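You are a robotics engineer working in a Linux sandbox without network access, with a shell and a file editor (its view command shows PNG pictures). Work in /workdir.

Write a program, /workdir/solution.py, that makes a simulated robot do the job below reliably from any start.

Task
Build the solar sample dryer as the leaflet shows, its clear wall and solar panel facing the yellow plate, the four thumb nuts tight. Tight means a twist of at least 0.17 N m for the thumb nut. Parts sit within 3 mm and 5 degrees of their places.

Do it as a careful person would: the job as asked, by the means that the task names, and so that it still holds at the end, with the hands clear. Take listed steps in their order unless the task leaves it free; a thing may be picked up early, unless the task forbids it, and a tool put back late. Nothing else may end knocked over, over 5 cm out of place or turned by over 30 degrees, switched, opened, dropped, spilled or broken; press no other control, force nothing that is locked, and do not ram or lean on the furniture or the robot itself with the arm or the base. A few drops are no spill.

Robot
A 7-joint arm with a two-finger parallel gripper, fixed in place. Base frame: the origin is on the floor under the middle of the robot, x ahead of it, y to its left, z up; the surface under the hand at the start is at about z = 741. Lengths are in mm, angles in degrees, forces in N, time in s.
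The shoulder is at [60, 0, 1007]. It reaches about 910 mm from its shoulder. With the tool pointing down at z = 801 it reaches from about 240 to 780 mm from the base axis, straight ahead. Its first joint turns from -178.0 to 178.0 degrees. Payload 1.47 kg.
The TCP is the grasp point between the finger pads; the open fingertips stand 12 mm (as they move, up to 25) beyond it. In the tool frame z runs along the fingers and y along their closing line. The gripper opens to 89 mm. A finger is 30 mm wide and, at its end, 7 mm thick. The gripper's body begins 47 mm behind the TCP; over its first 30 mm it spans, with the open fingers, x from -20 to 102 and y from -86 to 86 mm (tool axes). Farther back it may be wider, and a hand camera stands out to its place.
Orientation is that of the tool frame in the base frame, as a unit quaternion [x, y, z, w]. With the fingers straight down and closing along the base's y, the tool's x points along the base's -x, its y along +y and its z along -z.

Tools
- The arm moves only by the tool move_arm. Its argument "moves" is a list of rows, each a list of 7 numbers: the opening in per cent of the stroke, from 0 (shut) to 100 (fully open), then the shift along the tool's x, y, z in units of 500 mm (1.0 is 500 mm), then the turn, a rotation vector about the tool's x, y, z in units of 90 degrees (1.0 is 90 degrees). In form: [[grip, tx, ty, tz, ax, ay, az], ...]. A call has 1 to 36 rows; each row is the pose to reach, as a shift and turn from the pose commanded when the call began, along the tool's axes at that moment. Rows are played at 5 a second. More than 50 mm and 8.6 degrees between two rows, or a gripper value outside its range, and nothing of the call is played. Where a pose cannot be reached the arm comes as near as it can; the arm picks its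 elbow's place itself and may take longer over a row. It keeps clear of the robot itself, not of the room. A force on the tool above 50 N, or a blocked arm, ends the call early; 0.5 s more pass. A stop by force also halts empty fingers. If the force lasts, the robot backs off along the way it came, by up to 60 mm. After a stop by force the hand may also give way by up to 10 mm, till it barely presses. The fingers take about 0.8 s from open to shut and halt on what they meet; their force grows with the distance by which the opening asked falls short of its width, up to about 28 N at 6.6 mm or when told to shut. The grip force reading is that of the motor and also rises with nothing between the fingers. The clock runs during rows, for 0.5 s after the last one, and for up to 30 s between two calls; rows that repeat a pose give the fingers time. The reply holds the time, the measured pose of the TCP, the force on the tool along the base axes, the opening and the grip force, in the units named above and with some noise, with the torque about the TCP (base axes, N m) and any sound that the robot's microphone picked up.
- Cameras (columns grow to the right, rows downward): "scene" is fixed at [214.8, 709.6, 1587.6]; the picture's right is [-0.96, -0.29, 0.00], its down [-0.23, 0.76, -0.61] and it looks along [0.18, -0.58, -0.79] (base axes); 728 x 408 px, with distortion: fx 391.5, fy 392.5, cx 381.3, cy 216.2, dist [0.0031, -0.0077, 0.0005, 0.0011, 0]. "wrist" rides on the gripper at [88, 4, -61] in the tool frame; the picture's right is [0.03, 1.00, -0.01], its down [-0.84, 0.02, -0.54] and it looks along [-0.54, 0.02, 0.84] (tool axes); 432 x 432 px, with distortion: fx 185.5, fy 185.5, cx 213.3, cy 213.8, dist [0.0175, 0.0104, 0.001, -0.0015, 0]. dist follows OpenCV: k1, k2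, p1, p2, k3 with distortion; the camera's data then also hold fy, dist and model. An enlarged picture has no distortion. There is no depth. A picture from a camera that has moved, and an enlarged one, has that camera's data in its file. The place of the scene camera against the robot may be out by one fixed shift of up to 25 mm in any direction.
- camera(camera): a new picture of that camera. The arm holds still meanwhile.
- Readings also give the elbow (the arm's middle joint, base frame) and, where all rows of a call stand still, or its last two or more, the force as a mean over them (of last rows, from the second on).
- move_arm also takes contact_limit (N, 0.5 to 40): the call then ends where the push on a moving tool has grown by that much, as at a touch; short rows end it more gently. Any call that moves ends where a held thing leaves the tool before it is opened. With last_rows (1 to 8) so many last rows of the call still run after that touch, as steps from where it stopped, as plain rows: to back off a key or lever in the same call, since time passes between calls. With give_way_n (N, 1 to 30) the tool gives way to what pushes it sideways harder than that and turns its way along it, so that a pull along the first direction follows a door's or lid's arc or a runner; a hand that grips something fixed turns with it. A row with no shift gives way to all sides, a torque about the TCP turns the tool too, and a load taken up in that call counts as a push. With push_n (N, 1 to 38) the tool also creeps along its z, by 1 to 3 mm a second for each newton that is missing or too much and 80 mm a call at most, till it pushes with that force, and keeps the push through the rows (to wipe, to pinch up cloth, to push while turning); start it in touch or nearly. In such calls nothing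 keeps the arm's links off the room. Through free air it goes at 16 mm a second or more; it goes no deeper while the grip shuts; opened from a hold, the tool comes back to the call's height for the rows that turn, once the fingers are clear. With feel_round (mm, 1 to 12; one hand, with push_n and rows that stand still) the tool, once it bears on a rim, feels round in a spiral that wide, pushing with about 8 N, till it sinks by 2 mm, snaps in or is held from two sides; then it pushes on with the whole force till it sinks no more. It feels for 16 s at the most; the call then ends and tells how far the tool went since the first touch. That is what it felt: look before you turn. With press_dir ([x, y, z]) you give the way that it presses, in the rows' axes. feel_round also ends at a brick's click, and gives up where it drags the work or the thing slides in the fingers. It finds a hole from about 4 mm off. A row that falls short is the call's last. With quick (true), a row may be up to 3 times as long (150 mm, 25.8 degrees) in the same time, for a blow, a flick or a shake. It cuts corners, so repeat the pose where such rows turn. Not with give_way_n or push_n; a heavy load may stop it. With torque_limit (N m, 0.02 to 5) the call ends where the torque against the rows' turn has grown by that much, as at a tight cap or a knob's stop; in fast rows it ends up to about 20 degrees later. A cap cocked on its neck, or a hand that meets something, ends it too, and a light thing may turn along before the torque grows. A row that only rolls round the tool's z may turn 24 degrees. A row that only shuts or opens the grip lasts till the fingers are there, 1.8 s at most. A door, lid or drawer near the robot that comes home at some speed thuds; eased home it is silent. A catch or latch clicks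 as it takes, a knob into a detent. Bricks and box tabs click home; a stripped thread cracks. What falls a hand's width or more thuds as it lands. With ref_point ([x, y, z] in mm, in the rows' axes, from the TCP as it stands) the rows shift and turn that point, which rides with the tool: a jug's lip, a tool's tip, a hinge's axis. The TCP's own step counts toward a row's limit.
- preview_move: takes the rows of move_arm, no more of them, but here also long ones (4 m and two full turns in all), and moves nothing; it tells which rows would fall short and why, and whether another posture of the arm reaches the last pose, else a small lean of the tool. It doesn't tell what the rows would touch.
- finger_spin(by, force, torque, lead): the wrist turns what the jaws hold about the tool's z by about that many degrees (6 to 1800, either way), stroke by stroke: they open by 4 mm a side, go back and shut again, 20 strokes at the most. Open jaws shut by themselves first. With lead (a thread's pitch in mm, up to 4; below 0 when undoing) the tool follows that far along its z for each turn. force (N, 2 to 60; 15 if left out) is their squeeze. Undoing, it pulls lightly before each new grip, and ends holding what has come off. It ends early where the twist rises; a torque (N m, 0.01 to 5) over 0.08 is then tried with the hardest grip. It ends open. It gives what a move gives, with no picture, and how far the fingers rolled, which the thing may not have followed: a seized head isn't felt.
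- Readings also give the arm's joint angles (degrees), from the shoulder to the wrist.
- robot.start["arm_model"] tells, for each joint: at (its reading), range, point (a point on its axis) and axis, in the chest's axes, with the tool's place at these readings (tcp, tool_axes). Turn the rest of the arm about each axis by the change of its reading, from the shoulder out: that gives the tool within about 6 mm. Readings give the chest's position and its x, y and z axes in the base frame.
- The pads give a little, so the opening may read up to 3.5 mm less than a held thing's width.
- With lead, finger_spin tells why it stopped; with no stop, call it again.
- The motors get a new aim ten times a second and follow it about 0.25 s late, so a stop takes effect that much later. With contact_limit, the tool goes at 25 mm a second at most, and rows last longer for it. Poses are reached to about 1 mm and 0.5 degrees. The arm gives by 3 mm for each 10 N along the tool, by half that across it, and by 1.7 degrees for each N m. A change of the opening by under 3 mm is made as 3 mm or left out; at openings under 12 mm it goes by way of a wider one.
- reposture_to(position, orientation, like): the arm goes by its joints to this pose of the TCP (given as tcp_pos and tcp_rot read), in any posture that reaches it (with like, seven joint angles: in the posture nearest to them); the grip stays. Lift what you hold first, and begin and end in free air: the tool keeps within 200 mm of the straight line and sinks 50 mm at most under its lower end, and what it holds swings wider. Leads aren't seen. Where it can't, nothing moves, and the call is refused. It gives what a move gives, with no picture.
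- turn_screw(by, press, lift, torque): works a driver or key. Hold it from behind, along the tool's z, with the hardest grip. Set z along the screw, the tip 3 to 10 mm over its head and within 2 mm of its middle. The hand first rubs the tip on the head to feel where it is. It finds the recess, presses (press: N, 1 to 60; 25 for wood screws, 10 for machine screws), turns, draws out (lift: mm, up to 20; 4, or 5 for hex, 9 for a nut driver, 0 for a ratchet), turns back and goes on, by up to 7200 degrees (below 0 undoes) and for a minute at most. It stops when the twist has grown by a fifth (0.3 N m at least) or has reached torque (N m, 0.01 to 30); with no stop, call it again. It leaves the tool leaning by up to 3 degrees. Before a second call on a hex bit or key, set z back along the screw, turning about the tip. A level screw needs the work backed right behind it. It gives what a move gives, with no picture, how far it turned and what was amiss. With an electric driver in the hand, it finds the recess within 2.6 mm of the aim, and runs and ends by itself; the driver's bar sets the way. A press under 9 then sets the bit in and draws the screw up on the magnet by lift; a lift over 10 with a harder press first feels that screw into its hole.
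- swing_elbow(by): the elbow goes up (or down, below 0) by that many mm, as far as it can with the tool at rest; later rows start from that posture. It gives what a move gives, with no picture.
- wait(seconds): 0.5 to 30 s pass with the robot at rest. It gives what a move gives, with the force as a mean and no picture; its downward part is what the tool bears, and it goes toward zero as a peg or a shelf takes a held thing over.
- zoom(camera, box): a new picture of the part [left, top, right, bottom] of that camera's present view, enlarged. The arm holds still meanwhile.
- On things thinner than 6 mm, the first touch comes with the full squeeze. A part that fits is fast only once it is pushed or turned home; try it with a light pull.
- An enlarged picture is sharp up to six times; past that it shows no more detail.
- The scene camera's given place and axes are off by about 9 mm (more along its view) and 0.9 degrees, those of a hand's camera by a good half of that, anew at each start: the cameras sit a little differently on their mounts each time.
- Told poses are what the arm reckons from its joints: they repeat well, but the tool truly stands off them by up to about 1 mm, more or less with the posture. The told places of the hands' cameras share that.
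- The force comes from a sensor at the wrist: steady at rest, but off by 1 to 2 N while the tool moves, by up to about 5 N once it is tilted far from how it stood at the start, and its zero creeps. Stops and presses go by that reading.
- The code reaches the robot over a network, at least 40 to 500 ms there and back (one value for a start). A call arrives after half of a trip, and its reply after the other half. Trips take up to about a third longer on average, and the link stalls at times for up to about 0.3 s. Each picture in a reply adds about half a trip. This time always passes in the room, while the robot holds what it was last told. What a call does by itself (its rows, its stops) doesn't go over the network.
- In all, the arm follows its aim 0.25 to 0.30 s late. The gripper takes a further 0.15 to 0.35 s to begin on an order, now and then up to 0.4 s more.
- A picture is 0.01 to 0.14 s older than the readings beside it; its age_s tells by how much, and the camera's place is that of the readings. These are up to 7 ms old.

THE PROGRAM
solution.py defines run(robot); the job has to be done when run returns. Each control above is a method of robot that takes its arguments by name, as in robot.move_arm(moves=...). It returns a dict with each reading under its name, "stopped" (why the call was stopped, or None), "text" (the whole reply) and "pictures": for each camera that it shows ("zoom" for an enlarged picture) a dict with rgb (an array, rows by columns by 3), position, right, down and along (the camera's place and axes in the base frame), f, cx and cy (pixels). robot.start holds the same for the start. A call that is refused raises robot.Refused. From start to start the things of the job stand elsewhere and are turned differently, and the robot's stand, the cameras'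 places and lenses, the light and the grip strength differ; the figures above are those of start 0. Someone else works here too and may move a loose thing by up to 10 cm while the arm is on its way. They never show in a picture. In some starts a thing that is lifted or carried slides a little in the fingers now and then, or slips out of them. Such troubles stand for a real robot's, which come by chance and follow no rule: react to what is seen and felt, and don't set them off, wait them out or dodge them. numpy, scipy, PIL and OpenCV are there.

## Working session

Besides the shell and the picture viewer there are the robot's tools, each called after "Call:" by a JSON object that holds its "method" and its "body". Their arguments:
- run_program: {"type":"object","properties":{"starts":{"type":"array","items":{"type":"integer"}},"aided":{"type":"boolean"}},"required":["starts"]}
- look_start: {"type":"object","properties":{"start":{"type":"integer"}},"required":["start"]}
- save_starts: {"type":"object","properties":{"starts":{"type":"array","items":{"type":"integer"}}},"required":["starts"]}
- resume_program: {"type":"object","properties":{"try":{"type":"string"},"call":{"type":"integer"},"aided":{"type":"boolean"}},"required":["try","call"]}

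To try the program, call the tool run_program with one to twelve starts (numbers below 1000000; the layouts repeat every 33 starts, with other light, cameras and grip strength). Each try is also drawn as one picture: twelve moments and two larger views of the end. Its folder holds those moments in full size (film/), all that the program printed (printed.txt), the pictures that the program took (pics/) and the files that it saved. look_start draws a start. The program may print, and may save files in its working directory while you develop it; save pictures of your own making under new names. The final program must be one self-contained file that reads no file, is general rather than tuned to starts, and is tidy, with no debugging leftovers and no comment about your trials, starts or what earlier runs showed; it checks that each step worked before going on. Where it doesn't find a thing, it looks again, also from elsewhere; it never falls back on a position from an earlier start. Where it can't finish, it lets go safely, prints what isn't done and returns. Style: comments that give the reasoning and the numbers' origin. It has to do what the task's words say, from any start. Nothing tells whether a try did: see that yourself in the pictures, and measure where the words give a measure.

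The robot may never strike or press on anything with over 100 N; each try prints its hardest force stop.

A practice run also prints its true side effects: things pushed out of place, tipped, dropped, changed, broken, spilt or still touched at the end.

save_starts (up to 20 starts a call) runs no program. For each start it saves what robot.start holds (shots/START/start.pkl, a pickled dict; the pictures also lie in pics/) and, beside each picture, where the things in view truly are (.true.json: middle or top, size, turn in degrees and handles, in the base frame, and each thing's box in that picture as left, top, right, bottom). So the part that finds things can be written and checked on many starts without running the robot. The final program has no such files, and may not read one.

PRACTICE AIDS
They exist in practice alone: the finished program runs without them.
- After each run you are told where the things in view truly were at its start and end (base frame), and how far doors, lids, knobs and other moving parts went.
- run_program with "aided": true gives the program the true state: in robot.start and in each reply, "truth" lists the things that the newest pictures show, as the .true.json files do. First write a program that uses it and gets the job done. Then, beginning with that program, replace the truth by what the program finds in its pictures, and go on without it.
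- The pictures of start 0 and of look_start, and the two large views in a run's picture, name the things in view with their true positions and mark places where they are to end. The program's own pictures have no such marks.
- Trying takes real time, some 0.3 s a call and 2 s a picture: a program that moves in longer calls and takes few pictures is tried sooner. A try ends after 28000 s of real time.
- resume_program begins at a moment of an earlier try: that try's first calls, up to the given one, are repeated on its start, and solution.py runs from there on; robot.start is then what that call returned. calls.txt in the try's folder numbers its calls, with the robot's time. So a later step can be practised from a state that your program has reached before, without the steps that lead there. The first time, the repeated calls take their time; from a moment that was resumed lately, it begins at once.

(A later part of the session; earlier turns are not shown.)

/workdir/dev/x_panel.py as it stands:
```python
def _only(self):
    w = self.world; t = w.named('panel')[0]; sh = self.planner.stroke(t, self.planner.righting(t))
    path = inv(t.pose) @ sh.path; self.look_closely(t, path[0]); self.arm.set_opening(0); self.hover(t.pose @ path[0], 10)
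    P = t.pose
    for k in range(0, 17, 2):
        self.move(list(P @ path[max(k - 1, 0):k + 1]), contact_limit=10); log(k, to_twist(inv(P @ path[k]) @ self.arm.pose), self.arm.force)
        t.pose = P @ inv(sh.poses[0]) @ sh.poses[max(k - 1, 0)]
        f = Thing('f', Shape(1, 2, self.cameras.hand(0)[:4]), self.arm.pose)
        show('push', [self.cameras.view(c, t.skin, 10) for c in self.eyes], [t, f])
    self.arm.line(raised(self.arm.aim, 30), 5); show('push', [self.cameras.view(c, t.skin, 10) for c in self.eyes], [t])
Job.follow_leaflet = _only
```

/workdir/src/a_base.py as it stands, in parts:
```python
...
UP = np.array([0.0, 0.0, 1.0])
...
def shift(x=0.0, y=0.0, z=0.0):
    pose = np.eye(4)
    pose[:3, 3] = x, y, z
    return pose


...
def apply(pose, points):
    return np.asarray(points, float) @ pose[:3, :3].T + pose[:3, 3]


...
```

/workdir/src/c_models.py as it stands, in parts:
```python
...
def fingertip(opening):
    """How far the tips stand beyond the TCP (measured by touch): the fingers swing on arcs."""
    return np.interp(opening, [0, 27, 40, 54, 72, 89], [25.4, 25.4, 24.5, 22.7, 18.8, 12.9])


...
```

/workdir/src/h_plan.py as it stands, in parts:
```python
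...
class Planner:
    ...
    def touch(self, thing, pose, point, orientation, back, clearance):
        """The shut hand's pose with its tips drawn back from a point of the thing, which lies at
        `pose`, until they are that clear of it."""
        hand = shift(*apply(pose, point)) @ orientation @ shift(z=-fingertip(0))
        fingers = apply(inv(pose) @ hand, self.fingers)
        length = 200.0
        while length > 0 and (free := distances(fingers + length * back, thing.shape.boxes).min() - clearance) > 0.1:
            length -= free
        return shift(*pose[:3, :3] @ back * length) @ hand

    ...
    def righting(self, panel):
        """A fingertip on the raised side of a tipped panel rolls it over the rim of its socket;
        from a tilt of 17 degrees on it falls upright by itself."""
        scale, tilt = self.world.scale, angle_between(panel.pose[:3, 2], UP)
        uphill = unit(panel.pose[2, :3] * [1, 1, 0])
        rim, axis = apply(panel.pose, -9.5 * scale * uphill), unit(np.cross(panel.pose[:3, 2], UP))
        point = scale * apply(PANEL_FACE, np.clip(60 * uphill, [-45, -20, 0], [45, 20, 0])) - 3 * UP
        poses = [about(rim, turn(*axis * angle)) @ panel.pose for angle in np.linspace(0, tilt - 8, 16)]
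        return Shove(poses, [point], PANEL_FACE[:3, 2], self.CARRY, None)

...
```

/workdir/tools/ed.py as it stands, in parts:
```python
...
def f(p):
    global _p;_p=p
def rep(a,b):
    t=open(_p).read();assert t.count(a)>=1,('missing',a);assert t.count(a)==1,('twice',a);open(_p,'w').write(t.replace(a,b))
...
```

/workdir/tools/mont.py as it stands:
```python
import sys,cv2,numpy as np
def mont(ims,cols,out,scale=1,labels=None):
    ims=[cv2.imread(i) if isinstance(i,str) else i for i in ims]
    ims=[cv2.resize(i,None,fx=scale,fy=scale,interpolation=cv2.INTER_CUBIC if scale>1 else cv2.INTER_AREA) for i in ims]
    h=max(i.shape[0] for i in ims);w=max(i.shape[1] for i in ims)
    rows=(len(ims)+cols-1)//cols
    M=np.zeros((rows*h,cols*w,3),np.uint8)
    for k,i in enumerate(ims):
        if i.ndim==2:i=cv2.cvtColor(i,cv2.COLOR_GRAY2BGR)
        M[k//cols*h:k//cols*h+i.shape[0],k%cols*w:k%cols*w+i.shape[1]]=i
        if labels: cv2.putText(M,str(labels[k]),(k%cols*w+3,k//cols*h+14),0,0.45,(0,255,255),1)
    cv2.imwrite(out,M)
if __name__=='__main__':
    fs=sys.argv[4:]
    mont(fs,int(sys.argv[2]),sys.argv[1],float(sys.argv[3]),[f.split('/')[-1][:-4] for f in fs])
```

```bash
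cd /workdir && cat src/j_job.py
```

```text
# The leaflet's steps: the part, its seat on the base, and the heights over the seat of the rims
# that it has to pass. A nut first comes to rest where the thread begins.
THREAD = 5.8
STEPS = [*[("post", shift(x, y, POCKET_FLOOR), [ROD_TOP - POCKET_FLOOR, DECK - POCKET_FLOOR]) for x, y in RODS],
         ("black wall", shift(0, 65, DECK), [EAVES - DECK]),
         *[("louvred wall", shift(x, 0, DECK) @ turn(z=90), [EAVES - DECK]) for x in (-85, 85)],
         *[("screen", shift(z=z), [EAVES - z]) for z in (DECK, DECK + SCREEN_HEIGHT)],
         ("clear wall", shift(0, -65, DECK), [EAVES - DECK]),
         ("roof", shift(z=EAVES), [ROD_TOP - EAVES]),
         *[("nut", shift(x, y, ROOF_TOP + THREAD), [ROD_TOP - ROOF_TOP - THREAD]) for x, y in RODS],
         ("fan", shift(z=ROOF_TOP), [14]),
         ("mast", shift(0, MAST_Y, ROOF_TOP), [20]),
         ("panel", shift(0, MAST_Y, ROOF_TOP + MAST_LENGTH - PANEL_BORE), [PANEL_BORE])]
# The rods have play in the roof, and the mast in its socket, so their tips are measured on their
# own: the shape, and its height over the seat of the part that goes onto it.
PINS = {"nut": ("rod", ROD_TOP - ROOF_TOP - THREAD), "panel": ("mast", PANEL_BORE - MAST_LENGTH)}
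TIGHT = 0.28  # N m: the 0.17 asked for, with a margin for the sensor's drift


class Job(Scout):
    def __init__(self, robot):
        super().__init__(robot)
        self.planner = None
        self.carry, self.origin = None, None  # of the held part
        self.suspect = None  # a place where things may no longer be as they were seen
        self.to_do = list(STEPS)

    # ----- taking hold -----

    def look_closely(self, thing, tool):
        """Measures a thing from two places on the way down to its grasp."""
        views = []
        for aside, height in ((45, 110), (0, 25)):
            self.hover(sidestep(thing.pose @ tool, aside), height)
            views.append(self.cameras.view("wrist", thing.skin, 18))
            before = copy.copy(thing)
            self.world.refit(thing, views, 10, 8)
            matches = [self.world.agreement(thing, [view]).match for view in views]
            log("look", thing.name, to_twist(inv(before.pose) @ thing.pose).round(1), np.array(matches))  #DBG
            if matches[-1] < max(Finder.FOUND, 0.5 * matches[0]):
                show("gone " + thing.name, views, [thing])  #DBG
                self.finder.doubted.append(before)
                self.world.things.remove(thing)
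                raise Trouble(f"the {thing.name} is not where it was seen", thing.middle)
        show("pick " + thing.name, views[-1:], [thing])  #DBG

    def reach_round(self, *way):
        """Brings the open fingers down round a part. Near the end they may touch the floor."""
        self.move(list(way), contact_limit=6)
        if gap(way[-1], self.arm.pose)[0] > 2.5:
            log("met", to_twist(inv(way[-1]) @ self.arm.pose), self.arm.force, self.arm.reply["stopped"])  #DBG
            raise Trouble("the fingers met something", way[-1][:3, 3])

    def edge_in(self, thing, grip, play):
        """The way round a part that is nearly as wide as the fingers open: one finger goes down
        beside it first and pushes it into line, and then the other one swings down."""
        ways = []
        for side in (-1, 1):
            tip = [0, side * STROKE / 2, fingertip(STROKE)]
            ways.append([grip @ shift(0, side * (y - play / 2), z) @ about(tip, turn(x=side * tilt))
                         for y, z, tilt in ((3, -15, 7), (3, -1, 7), (-1.5, -1, 7), (-2.5, -1, 0), (-2.5, 0, 0))])
        return min(ways, key=lambda way: strain(way[1])**4 + min(
            9, self.planner.crowding(way[1], STROKE, self.world.besides(thing))))

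    def pick(self, thing, carry):
        arm, play = self.arm, carry.openings[0] - carry.width
        arm.opening = carry.openings[0]
        self.look_closely(thing, carry.tool)
        grip = thing.pose @ carry.tool
        self.reach_round(*[withdrawn(grip, 25), grip] if play > 5 else self.edge_in(thing, grip, play))
        arm.set_opening(0)
        arm.rest()
        log("width", arm.width, carry.width, arm.force)  #DBG
        if not max(carry.width - 4.5, 0.5) < arm.width < carry.width + 1.5:  # the pads give by up to 3.5 mm
            arm.set_opening(carry.openings[0])
            raise Trouble(f"the fingers did not shut squarely on the {thing.name}", thing.middle)
        # The pads centre and align the part; along them it stays where it was.
        x, _, z = (inv(arm.pose) @ grip)[:3, 3]
        self.held, self.hold, self.held_width = thing, shift(x, 0, z) @ inv(carry.tool), arm.width
        self.carry, self.origin = carry, Place(None, thing.pose, [20])
        if 0.02 < abs(grip[2, 1]) < 0.15:  # leaning in its slot, a part would jam as it is drawn out
            foot = thing.skin[thing.skin[:, 2] < thing.skin[:, 2].min() + 16].mean(0)
            self.move([about(foot, turn_onto(grip[:3, 1], grip[:3, 1] * [1, 1, 0])) @ arm.aim])
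        clear = raised(arm.aim, 25)
        for size in (0.8, 1.5, 2.5):
            if self.move([clear], contact_limit=9):
                return
            log("caught", arm.force, arm.torque)  #DBG
            self.move([shift(x, y, 1) @ arm.aim for x, y in circling(size)])
        self.release()
        raise Trouble(f"the {thing.name} is caught", thing.middle)

    def release(self):
        self.part_with()
        self.arm.set_opening(self.carry.openings[1])
        self.arm.rest()
        self.arm.line(withdrawn(self.arm.aim, 25), 9)

    # ----- putting down -----

    def views_of(self, part, host):
        """Pictures of a part and its host's neighbourhood, on which the host is fitted anew."""
        points = part.skin
        if host:
            near = np.linalg.norm(host.skin[:, :2] - part.middle[:2], axis=1) < part.shape.radius + 40
            points = np.r_[points, host.skin[near]]
        views = [self.cameras.view(camera, points, 10) for camera in self.eyes]
        if part is self.held:
            part.pose = self.arm.pose @ self.hold
        if host:
            before = host.pose  #DBG
            seen = self.world.refit(host, views, 4, 2)
            log("host", to_twist(inv(before) @ host.pose)[[0, 1, 2, 5]].round(1), np.array(seen[:2]))  #DBG
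            if seen.match < Finder.EXPECTED:
                show("host gone", views, [part, host])  #DBG
                raise Trouble(f"the {host.name} is not where it was", host.middle)
        return views

    def sight(self, place):
        """Measures how the part lies in the fingers, where it may have slid, and where its host is."""
        part, world, arm = self.held, self.world, self.arm
        part.pose = arm.pose @ self.hold
        views = self.views_of(part, world.named(place.host)[0] if place.host else None)
        self.move([arm.aim])  # a fresh reading of the grip
        pads = part.pose @ inv(self.hold) @ shift(z=fingertip(arm.width) - 10)
        others, slides = world.round_about(part), ticks(18, 1.5)
        poses = variations(part.pose, pads, slides, [0], slides, [0], ticks(14, np.degrees(1.6 / part.shape.radius)), [0])
        fits = []
        for start in (part.pose, best_of(part.shape, views, poses, part.pose, others, 1.5)):
            x, _ = fit_edges(part.shape, views, lambda x, _: pads @ from_twist(x) @ inv(pads) @ start,
                             (1, 0.3, 1, 0.3, 1.5, 0.3), others)
            pose = pads @ from_twist(x) @ inv(pads) @ start
            fits.append((agreement(part.shape, pose, views, others).match, pose))
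        match, pose = fits[int(fits[1][0] > fits[0][0] + 0.03)]
        log("hold", to_twist(inv(pads) @ pose @ inv(part.pose) @ pads).round(1), fits[0][0], fits[1][0])  #DBG
        self.hold, part.pose = self.hold @ inv(part.pose) @ pose, pose
        show("over " + part.name, views, [part] + world.named(place.host))  #DBG
        if match < Finder.EXPECTED:
            raise Trouble(f"the {part.name} lies askew in the fingers", part.middle)
        return views

    def pin_offset(self, seat, views):
        """How far the tip that the held part goes onto stands off its due place, in the base's axes."""
        if seat.host != "base" or self.held.name not in PINS:
            return np.zeros(2)
        (name, height), base = PINS[self.held.name], self.world.dryer
        pin, foot = self.world.shapes[name], shift(*seat.pose[:3, 3] + height * self.world.scale * UP)
        x, share = fit_edges(pin, views, lambda x, _: base.pose @ foot @ from_twist(x),
                             (0.7, 0.7, 0.1, 1.5, 1.5, 1.5), self.held.boxes, (2, 1.2, 0.8, 0.5))
        tip = pin.skin[:, 2].max() * UP
        log("pin", x, share); show("pin", views, [Thing(name, pin, base.pose @ foot @ from_twist(x))])  #DBG
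        return apply(from_twist(x), tip)[:2] * (share > 0.2)

    def over(self, place, height):
        """The tool pose that holds the part so high over a place."""
        return raised(self.planner.where(place), height) @ inv(self.hold)

    def height_over(self, place):
        return (self.arm.pose @ self.hold - self.planner.where(place))[2] @ np.r_[self.held.shape.middle, 1]

    def descend(self, place):
        """Lowers the part until it touches. A stop takes 0.25 s, in which a fast hand would push
        the part through the fingers, so near the rims it goes by rows of 1.2 mm."""
        height, poses = self.height_over(place), []
        while height > -3:
            height -= max(1.2, min([30] + [height - rim - 3 for rim in [*place.rims, 0] if height > rim - 3]))
            poses.append(self.over(place, height))
        self.move(poses, contact_limit=3.5)
        log("down", to_twist(inv(self.planner.where(place)) @ self.arm.pose @ self.hold).round(1), self.arm.force)  #DBG

    def rub(self, place, size):
        """Presses lightly and circles. A post's foot is moved by tilting it, as its rod guides its top."""
        pressed = self.over(place, self.height_over(place) - 1.2)
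        tilting = self.held.name == "post" and self.height_over(place) < 20
        self.move([(about(pressed[:3, 3], turn(0.8 * x, 0.8 * y)) if tilting else shift(x, y)) @ pressed
                   for x, y in circling(size)])

    def put(self, place):
        """Sets the held part down at a place and lets go."""
        # A nut that is let go on the rod's tip falls off, and it has only 5 mm to go.
        delicate = self.held.name == "nut" and place.host
        for retry in ((0, 0), (0, 0), (1.2, 0), (-1.2, 0), (0, 1.2), (0, -1.2)):
            self.travel(self.over(place, place.rims[0] + 25))
            aimed = place._replace(pose=shift(*self.pin_offset(place, self.sight(place)) + retry) @ place.pose)
            self.move(straight(self.arm.aim, self.over(aimed, place.rims[0] + 12), 8))
            for size in (0.9, 1.2, 1.6, None):
                self.descend(aimed)
                height = self.height_over(place)
                if (size == 1.2 and 2.5 < height < 14) or (delicate and height < 2.5):
                    self.sight(place)  # it may have slid in the fingers
                if self.height_over(place) < (1.2 if delicate else 2.5 if place.host else 8):
                    self.move([raised(self.arm.aim, 0.5)])
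                    return self.release()
                if size:
                    self.rub(aimed, size)
            self.move([self.over(aimed, max(place.rims[0], self.height_over(place)) + 5)], contact_limit=9)
        raise Trouble(f"the {self.held.name} does not go in", self.held.middle)

    def put_back(self):
        """Empties the hand: where the part came from, or else on whatever lies below it."""
        try:
            if self.held:
                self.put(self.origin)
        except Trouble:
            if self.held:
                self.arm.line(raised(self.arm.aim, self.world.bench - self.arm.aim[2, 3]), contact_limit=4)
                self.release()

    def sits(self, part, seat):
        pose = self.planner.where(seat)
        if part.name == "nut":  # anywhere along the thread
            pose = raised(pose, np.clip(part.pose[2, 3] - pose[2, 3], -THREAD, 1))
        distance, angle = part.off(pose)
        log("sits", part.name, to_twist(inv(pose) @ part.pose).round(1), distance, angle)  #DBG
        return distance < 2.7 and angle < (10 if part.name == "nut" else 4)

    def look_at_placed(self, part):
        # Seen edge-on, a wall doesn't show its height.
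        self.hover(sidestep(self.arm.aim, 70 * part.name.endswith("wall")), 20)
        views = self.views_of(part, self.world.dryer)
        seen = self.world.refit(part, views)
        log("placed", np.array(seen)); show("sits " + part.name, views, [part, self.world.dryer])  #DBG
        if seen.match < Finder.EXPECTED:
            raise Trouble(f"the {part.name} does not show where it was let go", part.middle)

    # ----- the nuts -----

    def grip_nut(self, pose):
        """Brings the open fingers round a nut on its rod, as upright as the arm can reach.
        Returns how far the tool leans."""
        world, bearing = self.world, bearing_of(pose[:3, 3])[0]
        options = [(lean, Grasp(turn(z=bearing), 24.4 * world.scale, 3.5, lean))
                   for lean in sorted(range(-20, 31, 5), key=abs)]
        lean, grasp = next((option for option in options if effort(shift(*pose[:3, 3]) @ option[1].tool, 10) < 0.8),
                           options[-1])
        self.arm.opening = grasp.width + 15
        self.hover(shift(*pose[:3, 3]) @ grasp.tool, 20)
        self.reach_round(shift(*pose[:3, 3]) @ grasp.tool)
        return lean

    def run_down_leaning(self, axis):
        """finger_spin turns about the tool's axis. A leaning tool has to swing about the rod's."""
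        arm, middle, opening = self.arm, self.arm.aim, self.arm.opening
        angles = [a for a in range(60, -61, -10) if strain(about(axis, turn(z=a)) @ middle) < 1]
        for _ in range(3000 // max(angles[0] - angles[-1], 30)):
            stroke = [about(axis, shift(z=(a - angles[0]) / 360) @ turn(z=a)) @ middle for a in angles]  # pitch 1 mm
            arm.play(stroke[::-1])
            arm.set_opening(0)
            free = arm.play(stroke, quick=True, torque_limit=0.12)
            arm.set_opening(opening)
            if not free:
                break
            middle = raised(middle, (angles[-1] - angles[0]) / 360)
        arm.play([middle])

    def tighten(self, pose):
        """Turns the nut at that pose until the wrist feels the twist that is asked for."""
        arm = self.arm
        if abs(self.grip_nut(pose)) > 0:
            self.run_down_leaning(pose[:3, 3])
        for _ in range(5):  # a call ends after about three of the six turns
            reply = arm.note(self.robot.finger_spin(by=1800, force=15, torque=TIGHT, lead=1))
            log("spin", reply["stopped"], reply.get("fingers rolled"), arm.torque, [l for l in reply["text"].splitlines() if "sound" in l or "heard" in l])  #DBG
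            if reply["stopped"]:
                break
        arm.aim = arm.pose
        arm.set_opening(arm.opening)
        arm.line(withdrawn(arm.aim, 20), 9)
        if "rose to the torque" not in (reply["stopped"] or ""):
            raise Trouble("a nut did not come tight", pose[:3, 3])

    def screw_down(self, nut, seat):
        """Tightens a nut that rests on its rod, and returns its final seat."""
        self.tighten(raised(self.planner.where(seat), nut.pose[2, 3] - self.planner.where(seat)[2, 3]))
        seat = seat._replace(pose=raised(seat.pose, -THREAD * self.world.scale))
        nut.pose = self.planner.where(seat)
        self.look_at_placed(nut)
        log("nut down", np.array(nut.off(self.planner.where(seat))))  #DBG
        if nut.off(self.planner.where(seat))[0] > 2.7:
            raise Trouble("a nut is tight but not down on the roof", nut.middle)
        return seat

    # ----- the whole job -----

    def fit_part(self, name, seat):
        """Does the next thing that a part needs, and tells whether it is now built in."""
        world, goal = self.world, self.planner.where(seat)
        parts = sorted(world.named(name), key=lambda part: (  # a fallen one may lie in the others' way
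            abs(part.pose[2, 2]) > 0.98 and part.skin[:, 2].min() < world.bench + 8,
            np.linalg.norm(part.middle - goal[:3, 3])))
        part = parts[0]
        if part.off(goal)[0] > 10 or not self.sits(part, seat):
            part, move = next(((p, m) for p in parts if (m := self.planner.next_move(p, seat))), (part, None))
            if move is None:
                raise Trouble(f"the {name} can't be got at", part.middle)
            if isinstance(move, Shove):
                self.shove(part, move)
                return False
            self.pick(part, move)
            self.put(move.place)
            if move.place.host != "base":
                return False
            self.look_at_placed(part)
            if not self.sits(part, seat):
                raise Trouble(f"the {name} does not sit right", part.middle)
        world.join(part, (self.screw_down(part, seat) if name == "nut" else seat).pose)
        return True

    def shove(self, part, shove):
        path = inv(part.pose) @ shove.path  # it rides with the part, so that a close look corrects it
        self.arm.opening = STROKE
        self.look_closely(part, path[0])
        self.arm.set_opening(0)
        self.hover(part.pose @ path[0], 10)
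        self.reach_round(part.pose @ path[0])
        self.move(list(part.pose @ path), contact_limit=10)
        log("shoved", part.name, self.arm.force, self.arm.reply["stopped"])  #DBG
        self.move([shift(*shove.poses[-1][:3, :3] @ (6 * shove.back)) @ self.arm.aim], contact_limit=10)
        self.world.things.remove(part)
        self.move(straight(self.arm.aim, eased(self.arm.aim, self.arm.aim[2, 3] + 100), 20))
        self.suspect = apply(shove.poses[-1], part.shape.middle)

    def persist(self, action, *needed):
        """Repeats an action until it is done, taking stock after each trouble."""
        last = "it took too many moves"
        for _ in range(20):
            checkpoint(self)  #DBG
            try:
                if self.suspect is not None and self.planner:
                    point, self.suspect = self.suspect, None
                    self.look_round(point)
                self.search(needed)
                self.raise_elbow()
                if action() is not False:
                    return
            except (Trouble, self.robot.Refused) as trouble:
                troubled(trouble)  #DBG
                last, self.suspect = str(trouble), getattr(trouble, "where", None)
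                self.put_back()
                self.arm.line(eased(self.arm.aim, self.world.bench + 200), 20)
        raise Hopeless(last)

    def build(self):
        world = self.world
        self.persist(self.calibrate_hand_camera)
        self.persist(self.survey)
        self.planner = Planner(world, self.cameras)
        self.persist(self.calibrate_scene_camera, "base")
        self.follow_leaflet()

    def follow_leaflet(self):
        world = self.world
        while self.to_do:
            name, pose, rims = self.to_do[0]
            log("STEP", name)  #DBG
            seat = Place("base", scaled(pose, world.scale), [rim * world.scale for rim in rims])
            self.persist(lambda: self.fit_part(name, seat), name, "base")
            if name == "nut" and not world.wanted["nut"]:
                for x, y in RODS:  # tightening one nut may have eased another
                    self.persist(lambda: self.tighten(world.dryer.pose @ scaled(shift(x, y, ROOF_TOP), world.scale)), "base")
            self.to_do.pop(0)
        self.hover(self.arm.aim, 80)


def run(robot):
    robot = Recorder(robot)  #DBG
    job = Job(robot)
    resume(job)  #DBG
    try:
        job.build()
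        print("The dryer is built and its four nuts are tight.")
    except (Hopeless, Trouble, robot.Refused) as reason:
        left = ", ".join(name for name, _, _ in job.to_do) or "clearing the hand"
        print(f"Stopped, as {reason}. Not done: {left}.")
    print(" " * 3000)  #DBG
```

```bash
cd /workdir && cat dev/debug.py tools/build.py tools/sm.sh tools/lg.sh tools/ed.py; python tools/mont.py v/a.jpg 5 0.6 runs/019_start8/d002_push.jpg runs/019_start8/d006_push.jpg runs/019_start8/d010_push.jpg runs/019_start8/d014_push.jpg runs/019_start8/d018_push.jpg runs/019_start8/d003_push.jpg runs/019_start8/d007_push.jpg runs/019_start8/d011_push.jpg runs/019_start8/d015_push.jpg runs/019_start8/d019_push.jpg
```

```text
np.set_printoptions(precision=2, suppress=True, linewidth=200)
import pickle, time as _time
_S = {'n': 0, 'job': None, 'truth': []}
def log(*a):
    j = _S['job']
    print('%6.1f' % (j.arm.reply['time'] if j else 0), *[round(float(x), 2) if isinstance(x, (float, np.floating)) else x for x in a])
def note_truth(r):
    for t in r.get('truth', []):
        _S['truth'] = [u for u in _S['truth'] if u['name'] != t['name'] or np.linalg.norm(np.subtract(u['centre'], t['centre'])) > 15] + [t]
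def show(tag, views, items):
    for v in views:
        im = cv2.resize(v.rgb[..., ::-1], None, fx=2, fy=2, interpolation=cv2.INTER_CUBIC)
        im = (255 * (im / 255) ** .75).astype(np.uint8)
        for k, t in enumerate(items):
            oth = [b for u in items if u is not t for b in u.boxes]
            for p in v.edges(t.shape, t.pose, oth)[1]:
                cv2.circle(im, tuple(np.rint(((p + .5) * 2 - .5) * 16).astype(int)), 14, [(0, 0, 255), (0, 255, 0), (255, 0, 255)][k % 3], -1, cv2.LINE_AA, 4)
        _S['n'] += 1
        cv2.imwrite('d%03d_%s.jpg' % (_S['n'], tag.replace(' ', '_')), im)
class Recorder:
    """Counts the calls."""
    def __init__(s, robot):
        s.robot, s.start, s.Refused = robot, robot.start, robot.Refused
        if 'resume' in _S:
            s.start = {**s.start, 'pictures': {k: {**v, 'rgb': np.zeros(v['shape'])} for k, v in pickle.loads(_S['resume'])['lenses'].items()}}
            if 'tcp_pos' not in s.start: s.start = {**robot.wait(seconds=.5), 'pictures': s.start['pictures']}
    def __getattr__(s, name):
        def call(**kw):
            _S['calls'] = _S.get('calls', 0) + 1
            return getattr(s.robot, name)(**kw)
        return call
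def state_of(j):
    w = j.world; g = j.finder.let_go
    return dict(scale=w.scale, bench=w.bench, things=[(t.name, t.pose) for t in w.things], corr=dict(j.cameras.correction), mount=j.cameras.mount,
                done=sum(KIT.values()) - sum(w.wanted.values()), eyes=list(j.eyes), aim=j.arm.aim, opening=j.arm.opening, call=_S.get('calls', 0), truth=_S['truth'],
                suspect=j.suspect, let_go=g and (g.name, g.pose), time=j.arm.reply['time'], ground=j.planner and j.planner.ground,
                lenses={k: {**{q: v[q] for q in ('position', 'right', 'down', 'along', 'f', 'cx', 'cy')}, 'shape': v['rgb'].shape} for k, v in j.cameras.lenses.items()})
def world_from(s, w=None):
    w = w or World(); w.set_sizes(s['scale'], s['bench']); w.things = [Thing(n, w.shapes[n], p) for n, p in s['things']]
    for n, p, _ in STEPS[:s['done']]:
        w.things.append(Thing(n, w.shapes[n], p)); w.join(w.things[-1], scaled(raised(p, -THREAD * (n == 'nut')), w.scale))
    return w
def keep(tag, j, views):
    _S['k'] = _S.get('k', 0) + 1; log('keep', _S['k'], tag)
    pickle.dump((state_of(j), [(v.rgb, v.pose, v.f, v.centre, v.robot, v.doubt) for v in views]), open('k%02d_%s.pkl' % (_S['k'], tag), 'wb'))
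def checkpoint(j):
    _S.setdefault('cp', []).append(state_of(j)); pickle.dump(_S['cp'], open('checkpoints.pkl', 'wb'))
    if _S.get('calls', 0) - _S.get('calls0', 0) > _S.get('max_calls', 1200) or _S.get('troubles', 0) > _S.get('max_troubles', 8) or len(STEPS) - len(j.to_do) >= _S.get('last', 99):
        raise Hopeless('DEV CAP')
def troubled(t):
    log('TROUBLE', t); _S['troubles'] = _S.get('troubles', 0) + ('slipped' not in str(t))
def sabotage(j, path):
    """Lets go of the part on purpose, somewhere on the way, once in each of the listed steps."""
    k = len(STEPS) - len(j.to_do)
    if j.held and k in _S.get('drops', []):
        _S['drops'].remove(k); rng = np.random.default_rng(int(j.world.scale * 1e6) + k + _S.get('seed', 0))
        if rng.random() > _S.get('p', 1): return
        path = [j.arm.aim] + path; path = [p for a, b in zip(path, path[1:]) if gap(a, b)[0] > 1 for p in straight(a, b, 5)]
        n = rng.integers(len(path)); j.move(path[:n][::-6][::-1]); log('SABOTAGE', j.held.name, n, len(path))
        j.arm.set_opening(min(STROKE, j.held_width + 10)); j.arm.rest(); j.move = j.move
        part = j.part_with(); j.world.things.remove(part)
        raise Trouble(f"the {part.name} slipped out", part.middle)
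def resume(j):
    if 'resume' in _S:
        s = pickle.loads(_S['resume']); w = world_from(s, j.world); c = j.cameras
        c.correction, c.mount, c.mounts = s['corr'], s['mount'], [s['mount']] * 40
        j.eyes, j.suspect, j.to_do, j.arm.aim, j.arm.opening = s['eyes'], s['suspect'], j.to_do[s['done']:], s['aim'], s['opening']
        if s['let_go']: j.finder.let_go = Thing(s['let_go'][0], w.shapes[s['let_go'][0]], s['let_go'][1])
        j.planner = Planner(w, c); j.planner.ground = s['ground']; j.build = j.follow_leaflet; _S['calls'] = _S['calls0'] = s['call']
"""build.py [final] [extra.py] [key=value ...] [resume=RUN_startN:simtime]: concatenates src/*.py into solution.py; 'final' strips #DBG lines.
keys (dev): drops=[steps] p= seed= max_calls= max_troubles= last=step"""
import sys,glob,pickle
args=sys.argv[1:];final='final' in args;extra=[a for a in args if a.endswith('.py')]
files=sorted(glob.glob('src/*.py'))+([] if final else ['dev/debug.py'])+extra
t=''.join(open(f).read().rstrip('\n')+'\n\n\n' for f in files).rstrip('\n')+'\n'
for k,v in (a.split('=') for a in args if '=' in a):
    if k=='resume':
        r,i=v.split(':');C=pickle.load(open(f'runs/{r}/checkpoints.pkl','rb'));s=min(C,key=lambda s:abs(s['time']-float(i)));v=repr(pickle.dumps(s));print('try',r,'call',s['call'],'time',s['time'],'done',s['done'])
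    t+=f'_S["{k}"] = {v}\n'
if final:t=''.join(l for l in t.splitlines(True) if '#DBG' not in l)
compile(t,'solution.py','exec');open('solution.py','w').write(t);print(len(t.splitlines()),'lines')
#!/bin/bash
# sm.sh RUN : troubles and endings
for d in runs/$1_start*; do echo "== $d"; grep -E "TROUBLE|SABOT|Stopped|is built|Error|Traceback|shoved" $d/printed.txt | sed -E 's/ +/ /g' | cut -c1-150; done
#!/bin/bash
# lg.sh run start from to : compact log lines between two sim times
awk -v a=$3 -v b=$4 '$1+0>=a && $1+0<=b && $1 ~ /^[0-9.]+$/' runs/$1_start$2/printed.txt | sed -E 's/np.float64//g; s/array//g; s/ +/ /g; s/\[ /[/g; s/ \]/]/g; s/[(),]//g; s/-?0\. /0 /g; s/\. / /g; s/\.\]/]/g; s/; the commanded pose is now the measured one//' | cut -c1-${5:-170}
"""from ed import *; f('src/x.py'); rep(a,b); cut(a,b,new) replaces from a up to (not including) b. Saves at once."""
_p=None
def f(p):
    global _p;_p=p
def rep(a,b):
    t=open(_p).read();assert t.count(a)>=1,('missing',a);assert t.count(a)==1,('twice',a);open(_p,'w').write(t.replace(a,b))
def cut(a,b,new):
    t=open(_p).read();i=t.index(a);j=t.index(b,i+1) if b else len(t);open(_p,'w').write(t[:i]+new+t[j:])
```

View /workdir/v/a.jpg

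```text
read_image /workdir/v/a.jpg failed: ret.returncode=1, ret.stderr=b'convert: the picture is 4370x1036 pixels; each side may be at most 4096\n'
```

```bash
cd /workdir && cat tools/mont.py; d=runs/019_start8; python tools/mont.py v/a.jpg 3 0.45 $d/d002_push.jpg $d/d006_push.jpg $d/d010_push.jpg $d/d014_push.jpg $d/d018_push.jpg $d/d020_push.jpg;  python tools/mont.py v/b.jpg 3 0.33 $d/d003_push.jpg $d/d007_push.jpg $d/d011_push.jpg $d/d015_push.jpg $d/d019_push.jpg $d/d021_push.jpg
```

```text
import sys,cv2,numpy as np
def mont(ims,cols,out,scale=1,labels=None):
    ims=[cv2.imread(i) if isinstance(i,str) else i for i in ims]
    ims=[cv2.resize(i,None,fx=scale,fy=scale,interpolation=cv2.INTER_CUBIC if scale>1 else cv2.INTER_AREA) for i in ims]
    h=max(i.shape[0] for i in ims);w=max(i.shape[1] for i in ims)
    rows=(len(ims)+cols-1)//cols
    M=np.zeros((rows*h,cols*w,3),np.uint8)
    for k,i in enumerate(ims):
        if i.ndim==2:i=cv2.cvtColor(i,cv2.COLOR_GRAY2BGR)
        M[k//cols*h:k//cols*h+i.shape[0],k%cols*w:k%cols*w+i.shape[1]]=i
        if labels: cv2.putText(M,str(labels[k]),(k%cols*w+3,k//cols*h+14),0,0.45,(0,255,255),1)
    cv2.imwrite(out,M)
if __name__=='__main__':
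    fs=sys.argv[4:]
    mont(fs,int(sys.argv[2]),sys.argv[1],float(sys.argv[3]),[f.split('/')[-1][:-4] for f in fs])
```

View /workdir/v/a.jpg

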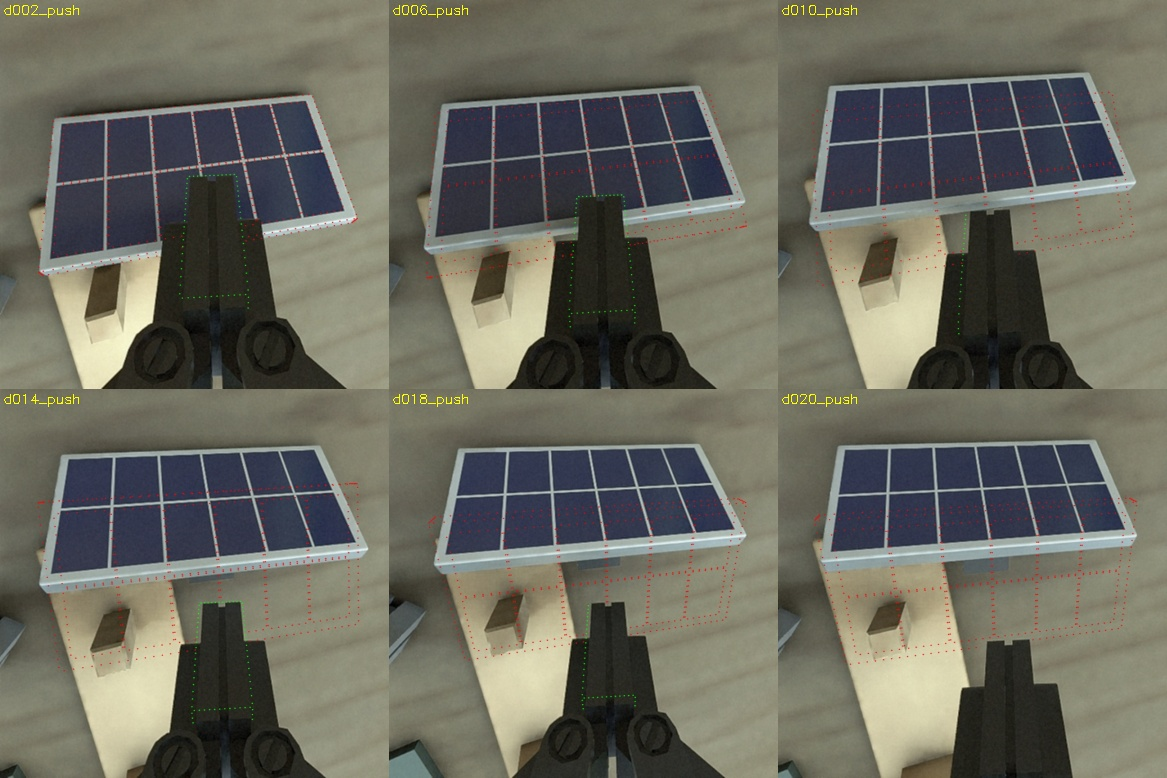

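View /workdir/v/b.jpg

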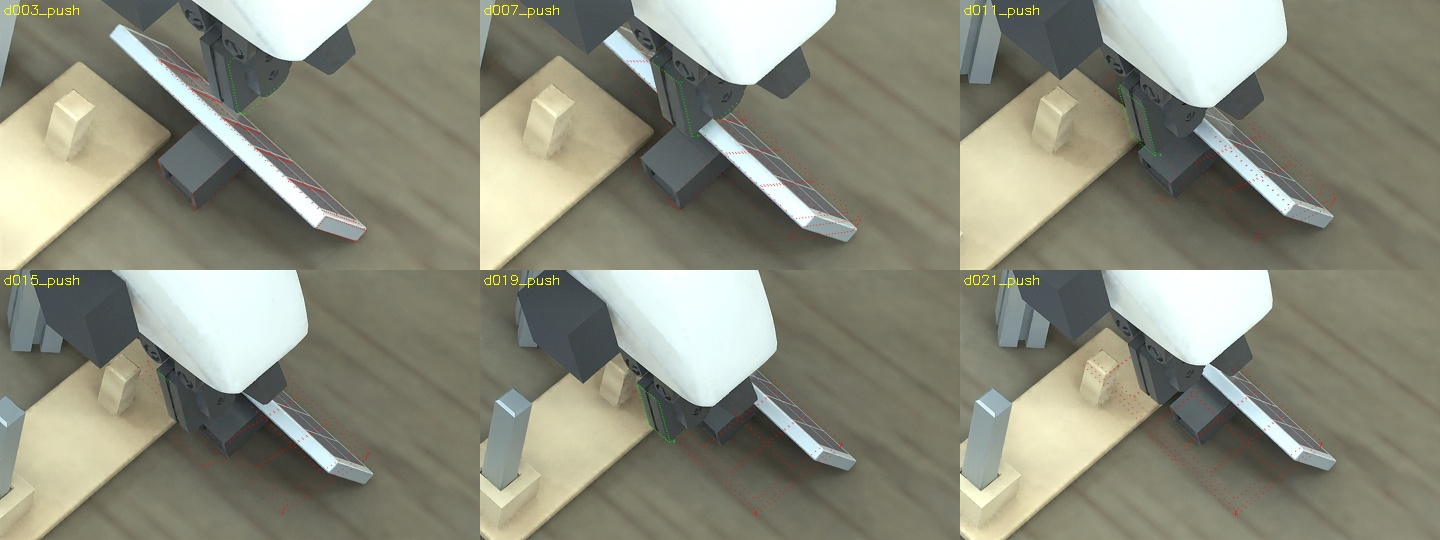

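```bash
cd /workdir && PYTHONPATH=tools python - <<'E'
from ed import *
f('src/h_plan.py')
rep("""        hand = shift(*apply(pose, point)) @ orientation @ shift(z=-fingertip(0))
""","""        away = pose[:3, :3] @ back
        # On a sloping face it is the uphill corner of the tips that touches.
        corner = np.clip(60 * away[2] * away @ orientation[:3, :2], [-12, -7], [12, 7])
        hand = shift(*apply(pose, point)) @ orientation @ shift(*corner, -fingertip(0))
""")
rep("return shift(*pose[:3, :3] @ back * length) @ hand","return shift(*away * length) @ hand")
rep("np.linspace(0, tilt - 8, 16)","np.linspace(0, tilt - 5, 16)")
rep("[-45, -20, 0], [45, 20, 0])) - 3 * UP","[-45, -19, 0], [45, 19, 0]))")
E
sed -i 's/range(0, 17, 2)/range(0, 17, 4)/; s/max(k - 1, 0):k + 1/max(k - 3, 0):k + 1/' dev/x_panel.py; python tools/build.py dev/x_panel.py; grep -n "" runs/019_start8/calls.txt | sed -n '95,125p' | cut -c1-100
```

```text
2181 lines
95:95 190.9 s zoom
96:96 191.5 s zoom
97:97 199.2 s move_arm
98:98 202.6 s move_arm
99:99 203.0 s zoom
100:100 205.3 s move_arm
101:101 205.8 s zoom
102:102 209.2 s move_arm
103:103 211.2 s move_arm
104:104 212.6 s move_arm
105:105 213.1 s zoom
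106:106 213.8 s zoom
107:107 215.6 s move_arm
108:108 216.1 s zoom
109:109 216.8 s zoom
110:110 218.4 s move_arm
111:111 218.8 s zoom
112:112 219.5 s zoom
113:113 221.1 s move_arm
114:114 221.6 s zoom
115:115 222.3 s zoom
116:116 224.0 s move_arm
117:117 224.4 s zoom
118:118 225.1 s zoom
119:119 226.7 s move_arm
120:120 227.2 s zoom
121:121 227.9 s zoom
122:122 229.6 s move_arm
123:123 230.0 s zoom
124:124 230.7 s zoom
125:125 232.3 s move_arm
```

Call:
{"method": "run_program", "body": {"starts": [8,16], "aided": true}}

```text
start 8: the program ran to its end; ended at 228 s after 121 calls; force stops 0; side effects: none; picture: runs/020_start8/film.png
truly, at the start (base frame, mm): dryer base middle [505.0, 309.0, 808.0], turned -42.0 degrees; grooved post middle [648.0, 341.0, 791.0], turned -28.0 degrees; grooved post middle [432.0, 145.0, 791.0], turned -11.0 degrees; grooved post middle [632.0, 174.0, 791.0], turned -81.0 degrees; grooved post middle [749.0, 24.0, 791.0], turned 170.0 degrees; louvred wall middle [384.0, 520.0, 792.0], turned -57.0 degrees; louvred wall middle [414.0, 540.0, 792.0], turned -57.0 degrees; clear wall middle [444.0, 559.0, 792.0], turned -57.0 degrees; black wall middle [475.0, 578.0, 792.0], turned -57.0 degrees; drying screen middle [295.0, 412.0, 763.0], turned -67.0 degrees; drying screen middle [285.0, 689.0, 763.0], turned -105.0 degrees; dryer roof middle [563.0, 15.0, 757.0], turned -48.0 degrees; dryer fan middle [713.0, 155.0, 758.0], turned -158.0 degrees; square mast middle [699.0, -74.0, 787.0], turned -57.0 degrees; solar panel middle [831.0, -43.0, 763.0], turned -64.0 degrees; thumb nut middle [316.0, 217.0, 751.0], turned -178.0 degrees
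truly, at the end (base frame, mm): dryer base middle [505.0, 309.0, 808.0], turned -42.0 degrees; grooved post middle [648.0, 341.0, 791.0], turned -28.0 degrees; grooved post middle [432.0, 145.0, 791.0], turned -11.0 degrees; grooved post middle [749.0, 24.0, 791.0], turned 170.0 degrees; louvred wall middle [384.0, 520.0, 792.0], turned -57.0 degrees; drying screen middle [295.0, 412.0, 763.0], turned -67.0 degrees; dryer roof middle [563.0, 15.0, 757.0], turned -48.0 degrees; dryer fan middle [713.0, 155.0, 758.0], turned -158.0 degrees; square mast middle [699.0, -74.0, 787.0], turned -57.0 degrees; solar panel middle [804.0, -56.0, 768.0], turned -64.0 degrees; thumb nut middle [316.0, 217.0, 751.0], turned -178.0 degrees; thumb nut middle [364.0, 209.0, 751.0], turned 96.0 degrees; thumb nut middle [344.0, 314.0, 751.0], turned -19.0 degrees; thumb nut middle [192.0, 405.0, 751.0], turned -16.0 degrees

start 16: the program ran to its end; ended at 213 s after 121 calls; force stops 0; side effects: none; picture: runs/020_start16/film.png
truly, at the start (base frame, mm): dryer base middle [283.0, 469.0, 801.0], turned -36.0 degrees; grooved post middle [391.0, 541.0, 785.0], turned -127.0 degrees; grooved post middle [539.0, 159.0, 785.0], turned 173.0 degrees; grooved post middle [106.0, 371.0, 785.0], turned 116.0 degrees; grooved post middle [730.0, 265.0, 785.0], turned -103.0 degrees; louvred wall middle [72.0, 633.0, 786.0], turned -33.0 degrees; louvred wall middle [91.0, 662.0, 786.0], turned -33.0 degrees; clear wall middle [109.0, 690.0, 786.0], turned -33.0 degrees; black wall middle [128.0, 718.0, 786.0], turned -33.0 degrees; drying screen middle [37.0, 482.0, 759.0], turned -122.0 degrees; drying screen middle [-112.0, 678.0, 759.0], turned 40.0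 degrees; dryer roof middle [430.0, 257.0, 753.0], turned -41.0 degrees; dryer fan middle [681.0, 511.0, 754.0], turned 117.0 degrees; square mast middle [601.0, 219.0, 782.0], turned -33.0 degrees; solar panel middle [689.0, 360.0, 758.0], turned -13.0 degrees; thumb nut middle [188.0, 387.0, 747.0], turned 0.0 degrees
truly, at the end (base frame, mm): dryer base middle [283.0, 469.0, 801.0], turned -36.0 degrees; grooved post middle [391.0, 541.0, 785.0], turned -127.0 degrees; grooved post middle [539.0, 159.0, 785.0], turned 173.0 degrees; grooved post middle [106.0, 371.0, 785.0], turned 116.0 degrees; grooved post middle [730.0, 265.0, 785.0], turned -103.0 degrees; black wall middle [128.0, 718.0, 786.0], turned -33.0 degrees; drying screen middle [-112.0, 678.0, 759.0], turned 40.0 degrees; dryer roof middle [430.0, 257.0, 753.0], turned -41.0 degrees; dryer fan middle [681.0, 511.0, 754.0], turned 117.0 degrees; square mast middle [601.0, 219.0, 782.0], turned -33.0 degrees; solar panel middle [686.0, 334.0, 758.0], turned -6.0 degrees; thumb nut middle [188.0, 387.0, 747.0], turned 0.0 degrees; thumb nut middle [106.0, 414.0, 747.0], turned -64.0 degrees; thumb nut middle [370.0, 628.0, 747.0], turned -147.0 degrees; thumb nut middle [272.0, 321.0, 747.0], turned 53.0 degrees
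```

```bash
cd /workdir && python tools/mont.py v/a.jpg 6 0.3 runs/020_start8/d0{02,04,06,08,10,12}_push.jpg runs/020_start16/d0{02,04,06,08,10,12}_push.jpg; python tools/mont.py v/b.jpg 3 0.3 runs/020_start16/d0{03,05,07,09,11,13}_push.jpg; tail -8 runs/020_start16/printed.txt | cut -c1-120;  tail -8 runs/020_start8/printed.txt | cut -c1-120
```

```text
 189.1 look panel [ 0.2 -0.1  0.1  0.   0.   0. ] [0.7  0.67]
 196.3 0 [ 0.04  0.04  0.03 -0.01 -0.08  0.05] [-0.1  0.1 -0.7]
 199.3 4 [ 0.28 -0.22 -0.14  0.1  -0.1   0.06] [ 0.   0.1 -0.6]
 202.3 8 [-0.49 -0.22  0.32  0.1  -0.1   0.06] [-0.1 -0.1 -0.3]
 205.2 12 [ 0.38 -0.52 -1.35  0.11  0.02  0.04] [0.3 0.5 1. ]
 208.6 16 [ 1.31 -5.36 -7.54  0.59  0.08  0.07] [0.2 0.1 0.9]
The dryer is built and its four nuts are tight.
                                                                                                                        
 202.6 look panel [-0.1 -0.2  0.2  0.   0.  -0. ] [0.71 0.74]
 209.9 0 [-0.16 -0.14  0.25 -0.06 -0.01  0.03] [0.  0.1 0.3]
 213.1 4 [ 0.45 -0.14 -0.37 -0.06 -0.01  0.03] [-0.3  0.6  0.5]
 216.3 8 [-0.06 -0.48 -0.66 -0.06 -0.01  0.03] [0.6 0.3 0.7]
 219.4 12 [ 2.67  0.76 -3.85 -0.27  0.3   0.12] [0.4 0.6 5.5]
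 222.9 16 [-0.37 -0.7  -0.02 -0.07 -0.02  0.14] [-0.3  0.4  0.4]
The dryer is built and its four nuts are tight.
                                                                                                                        
```

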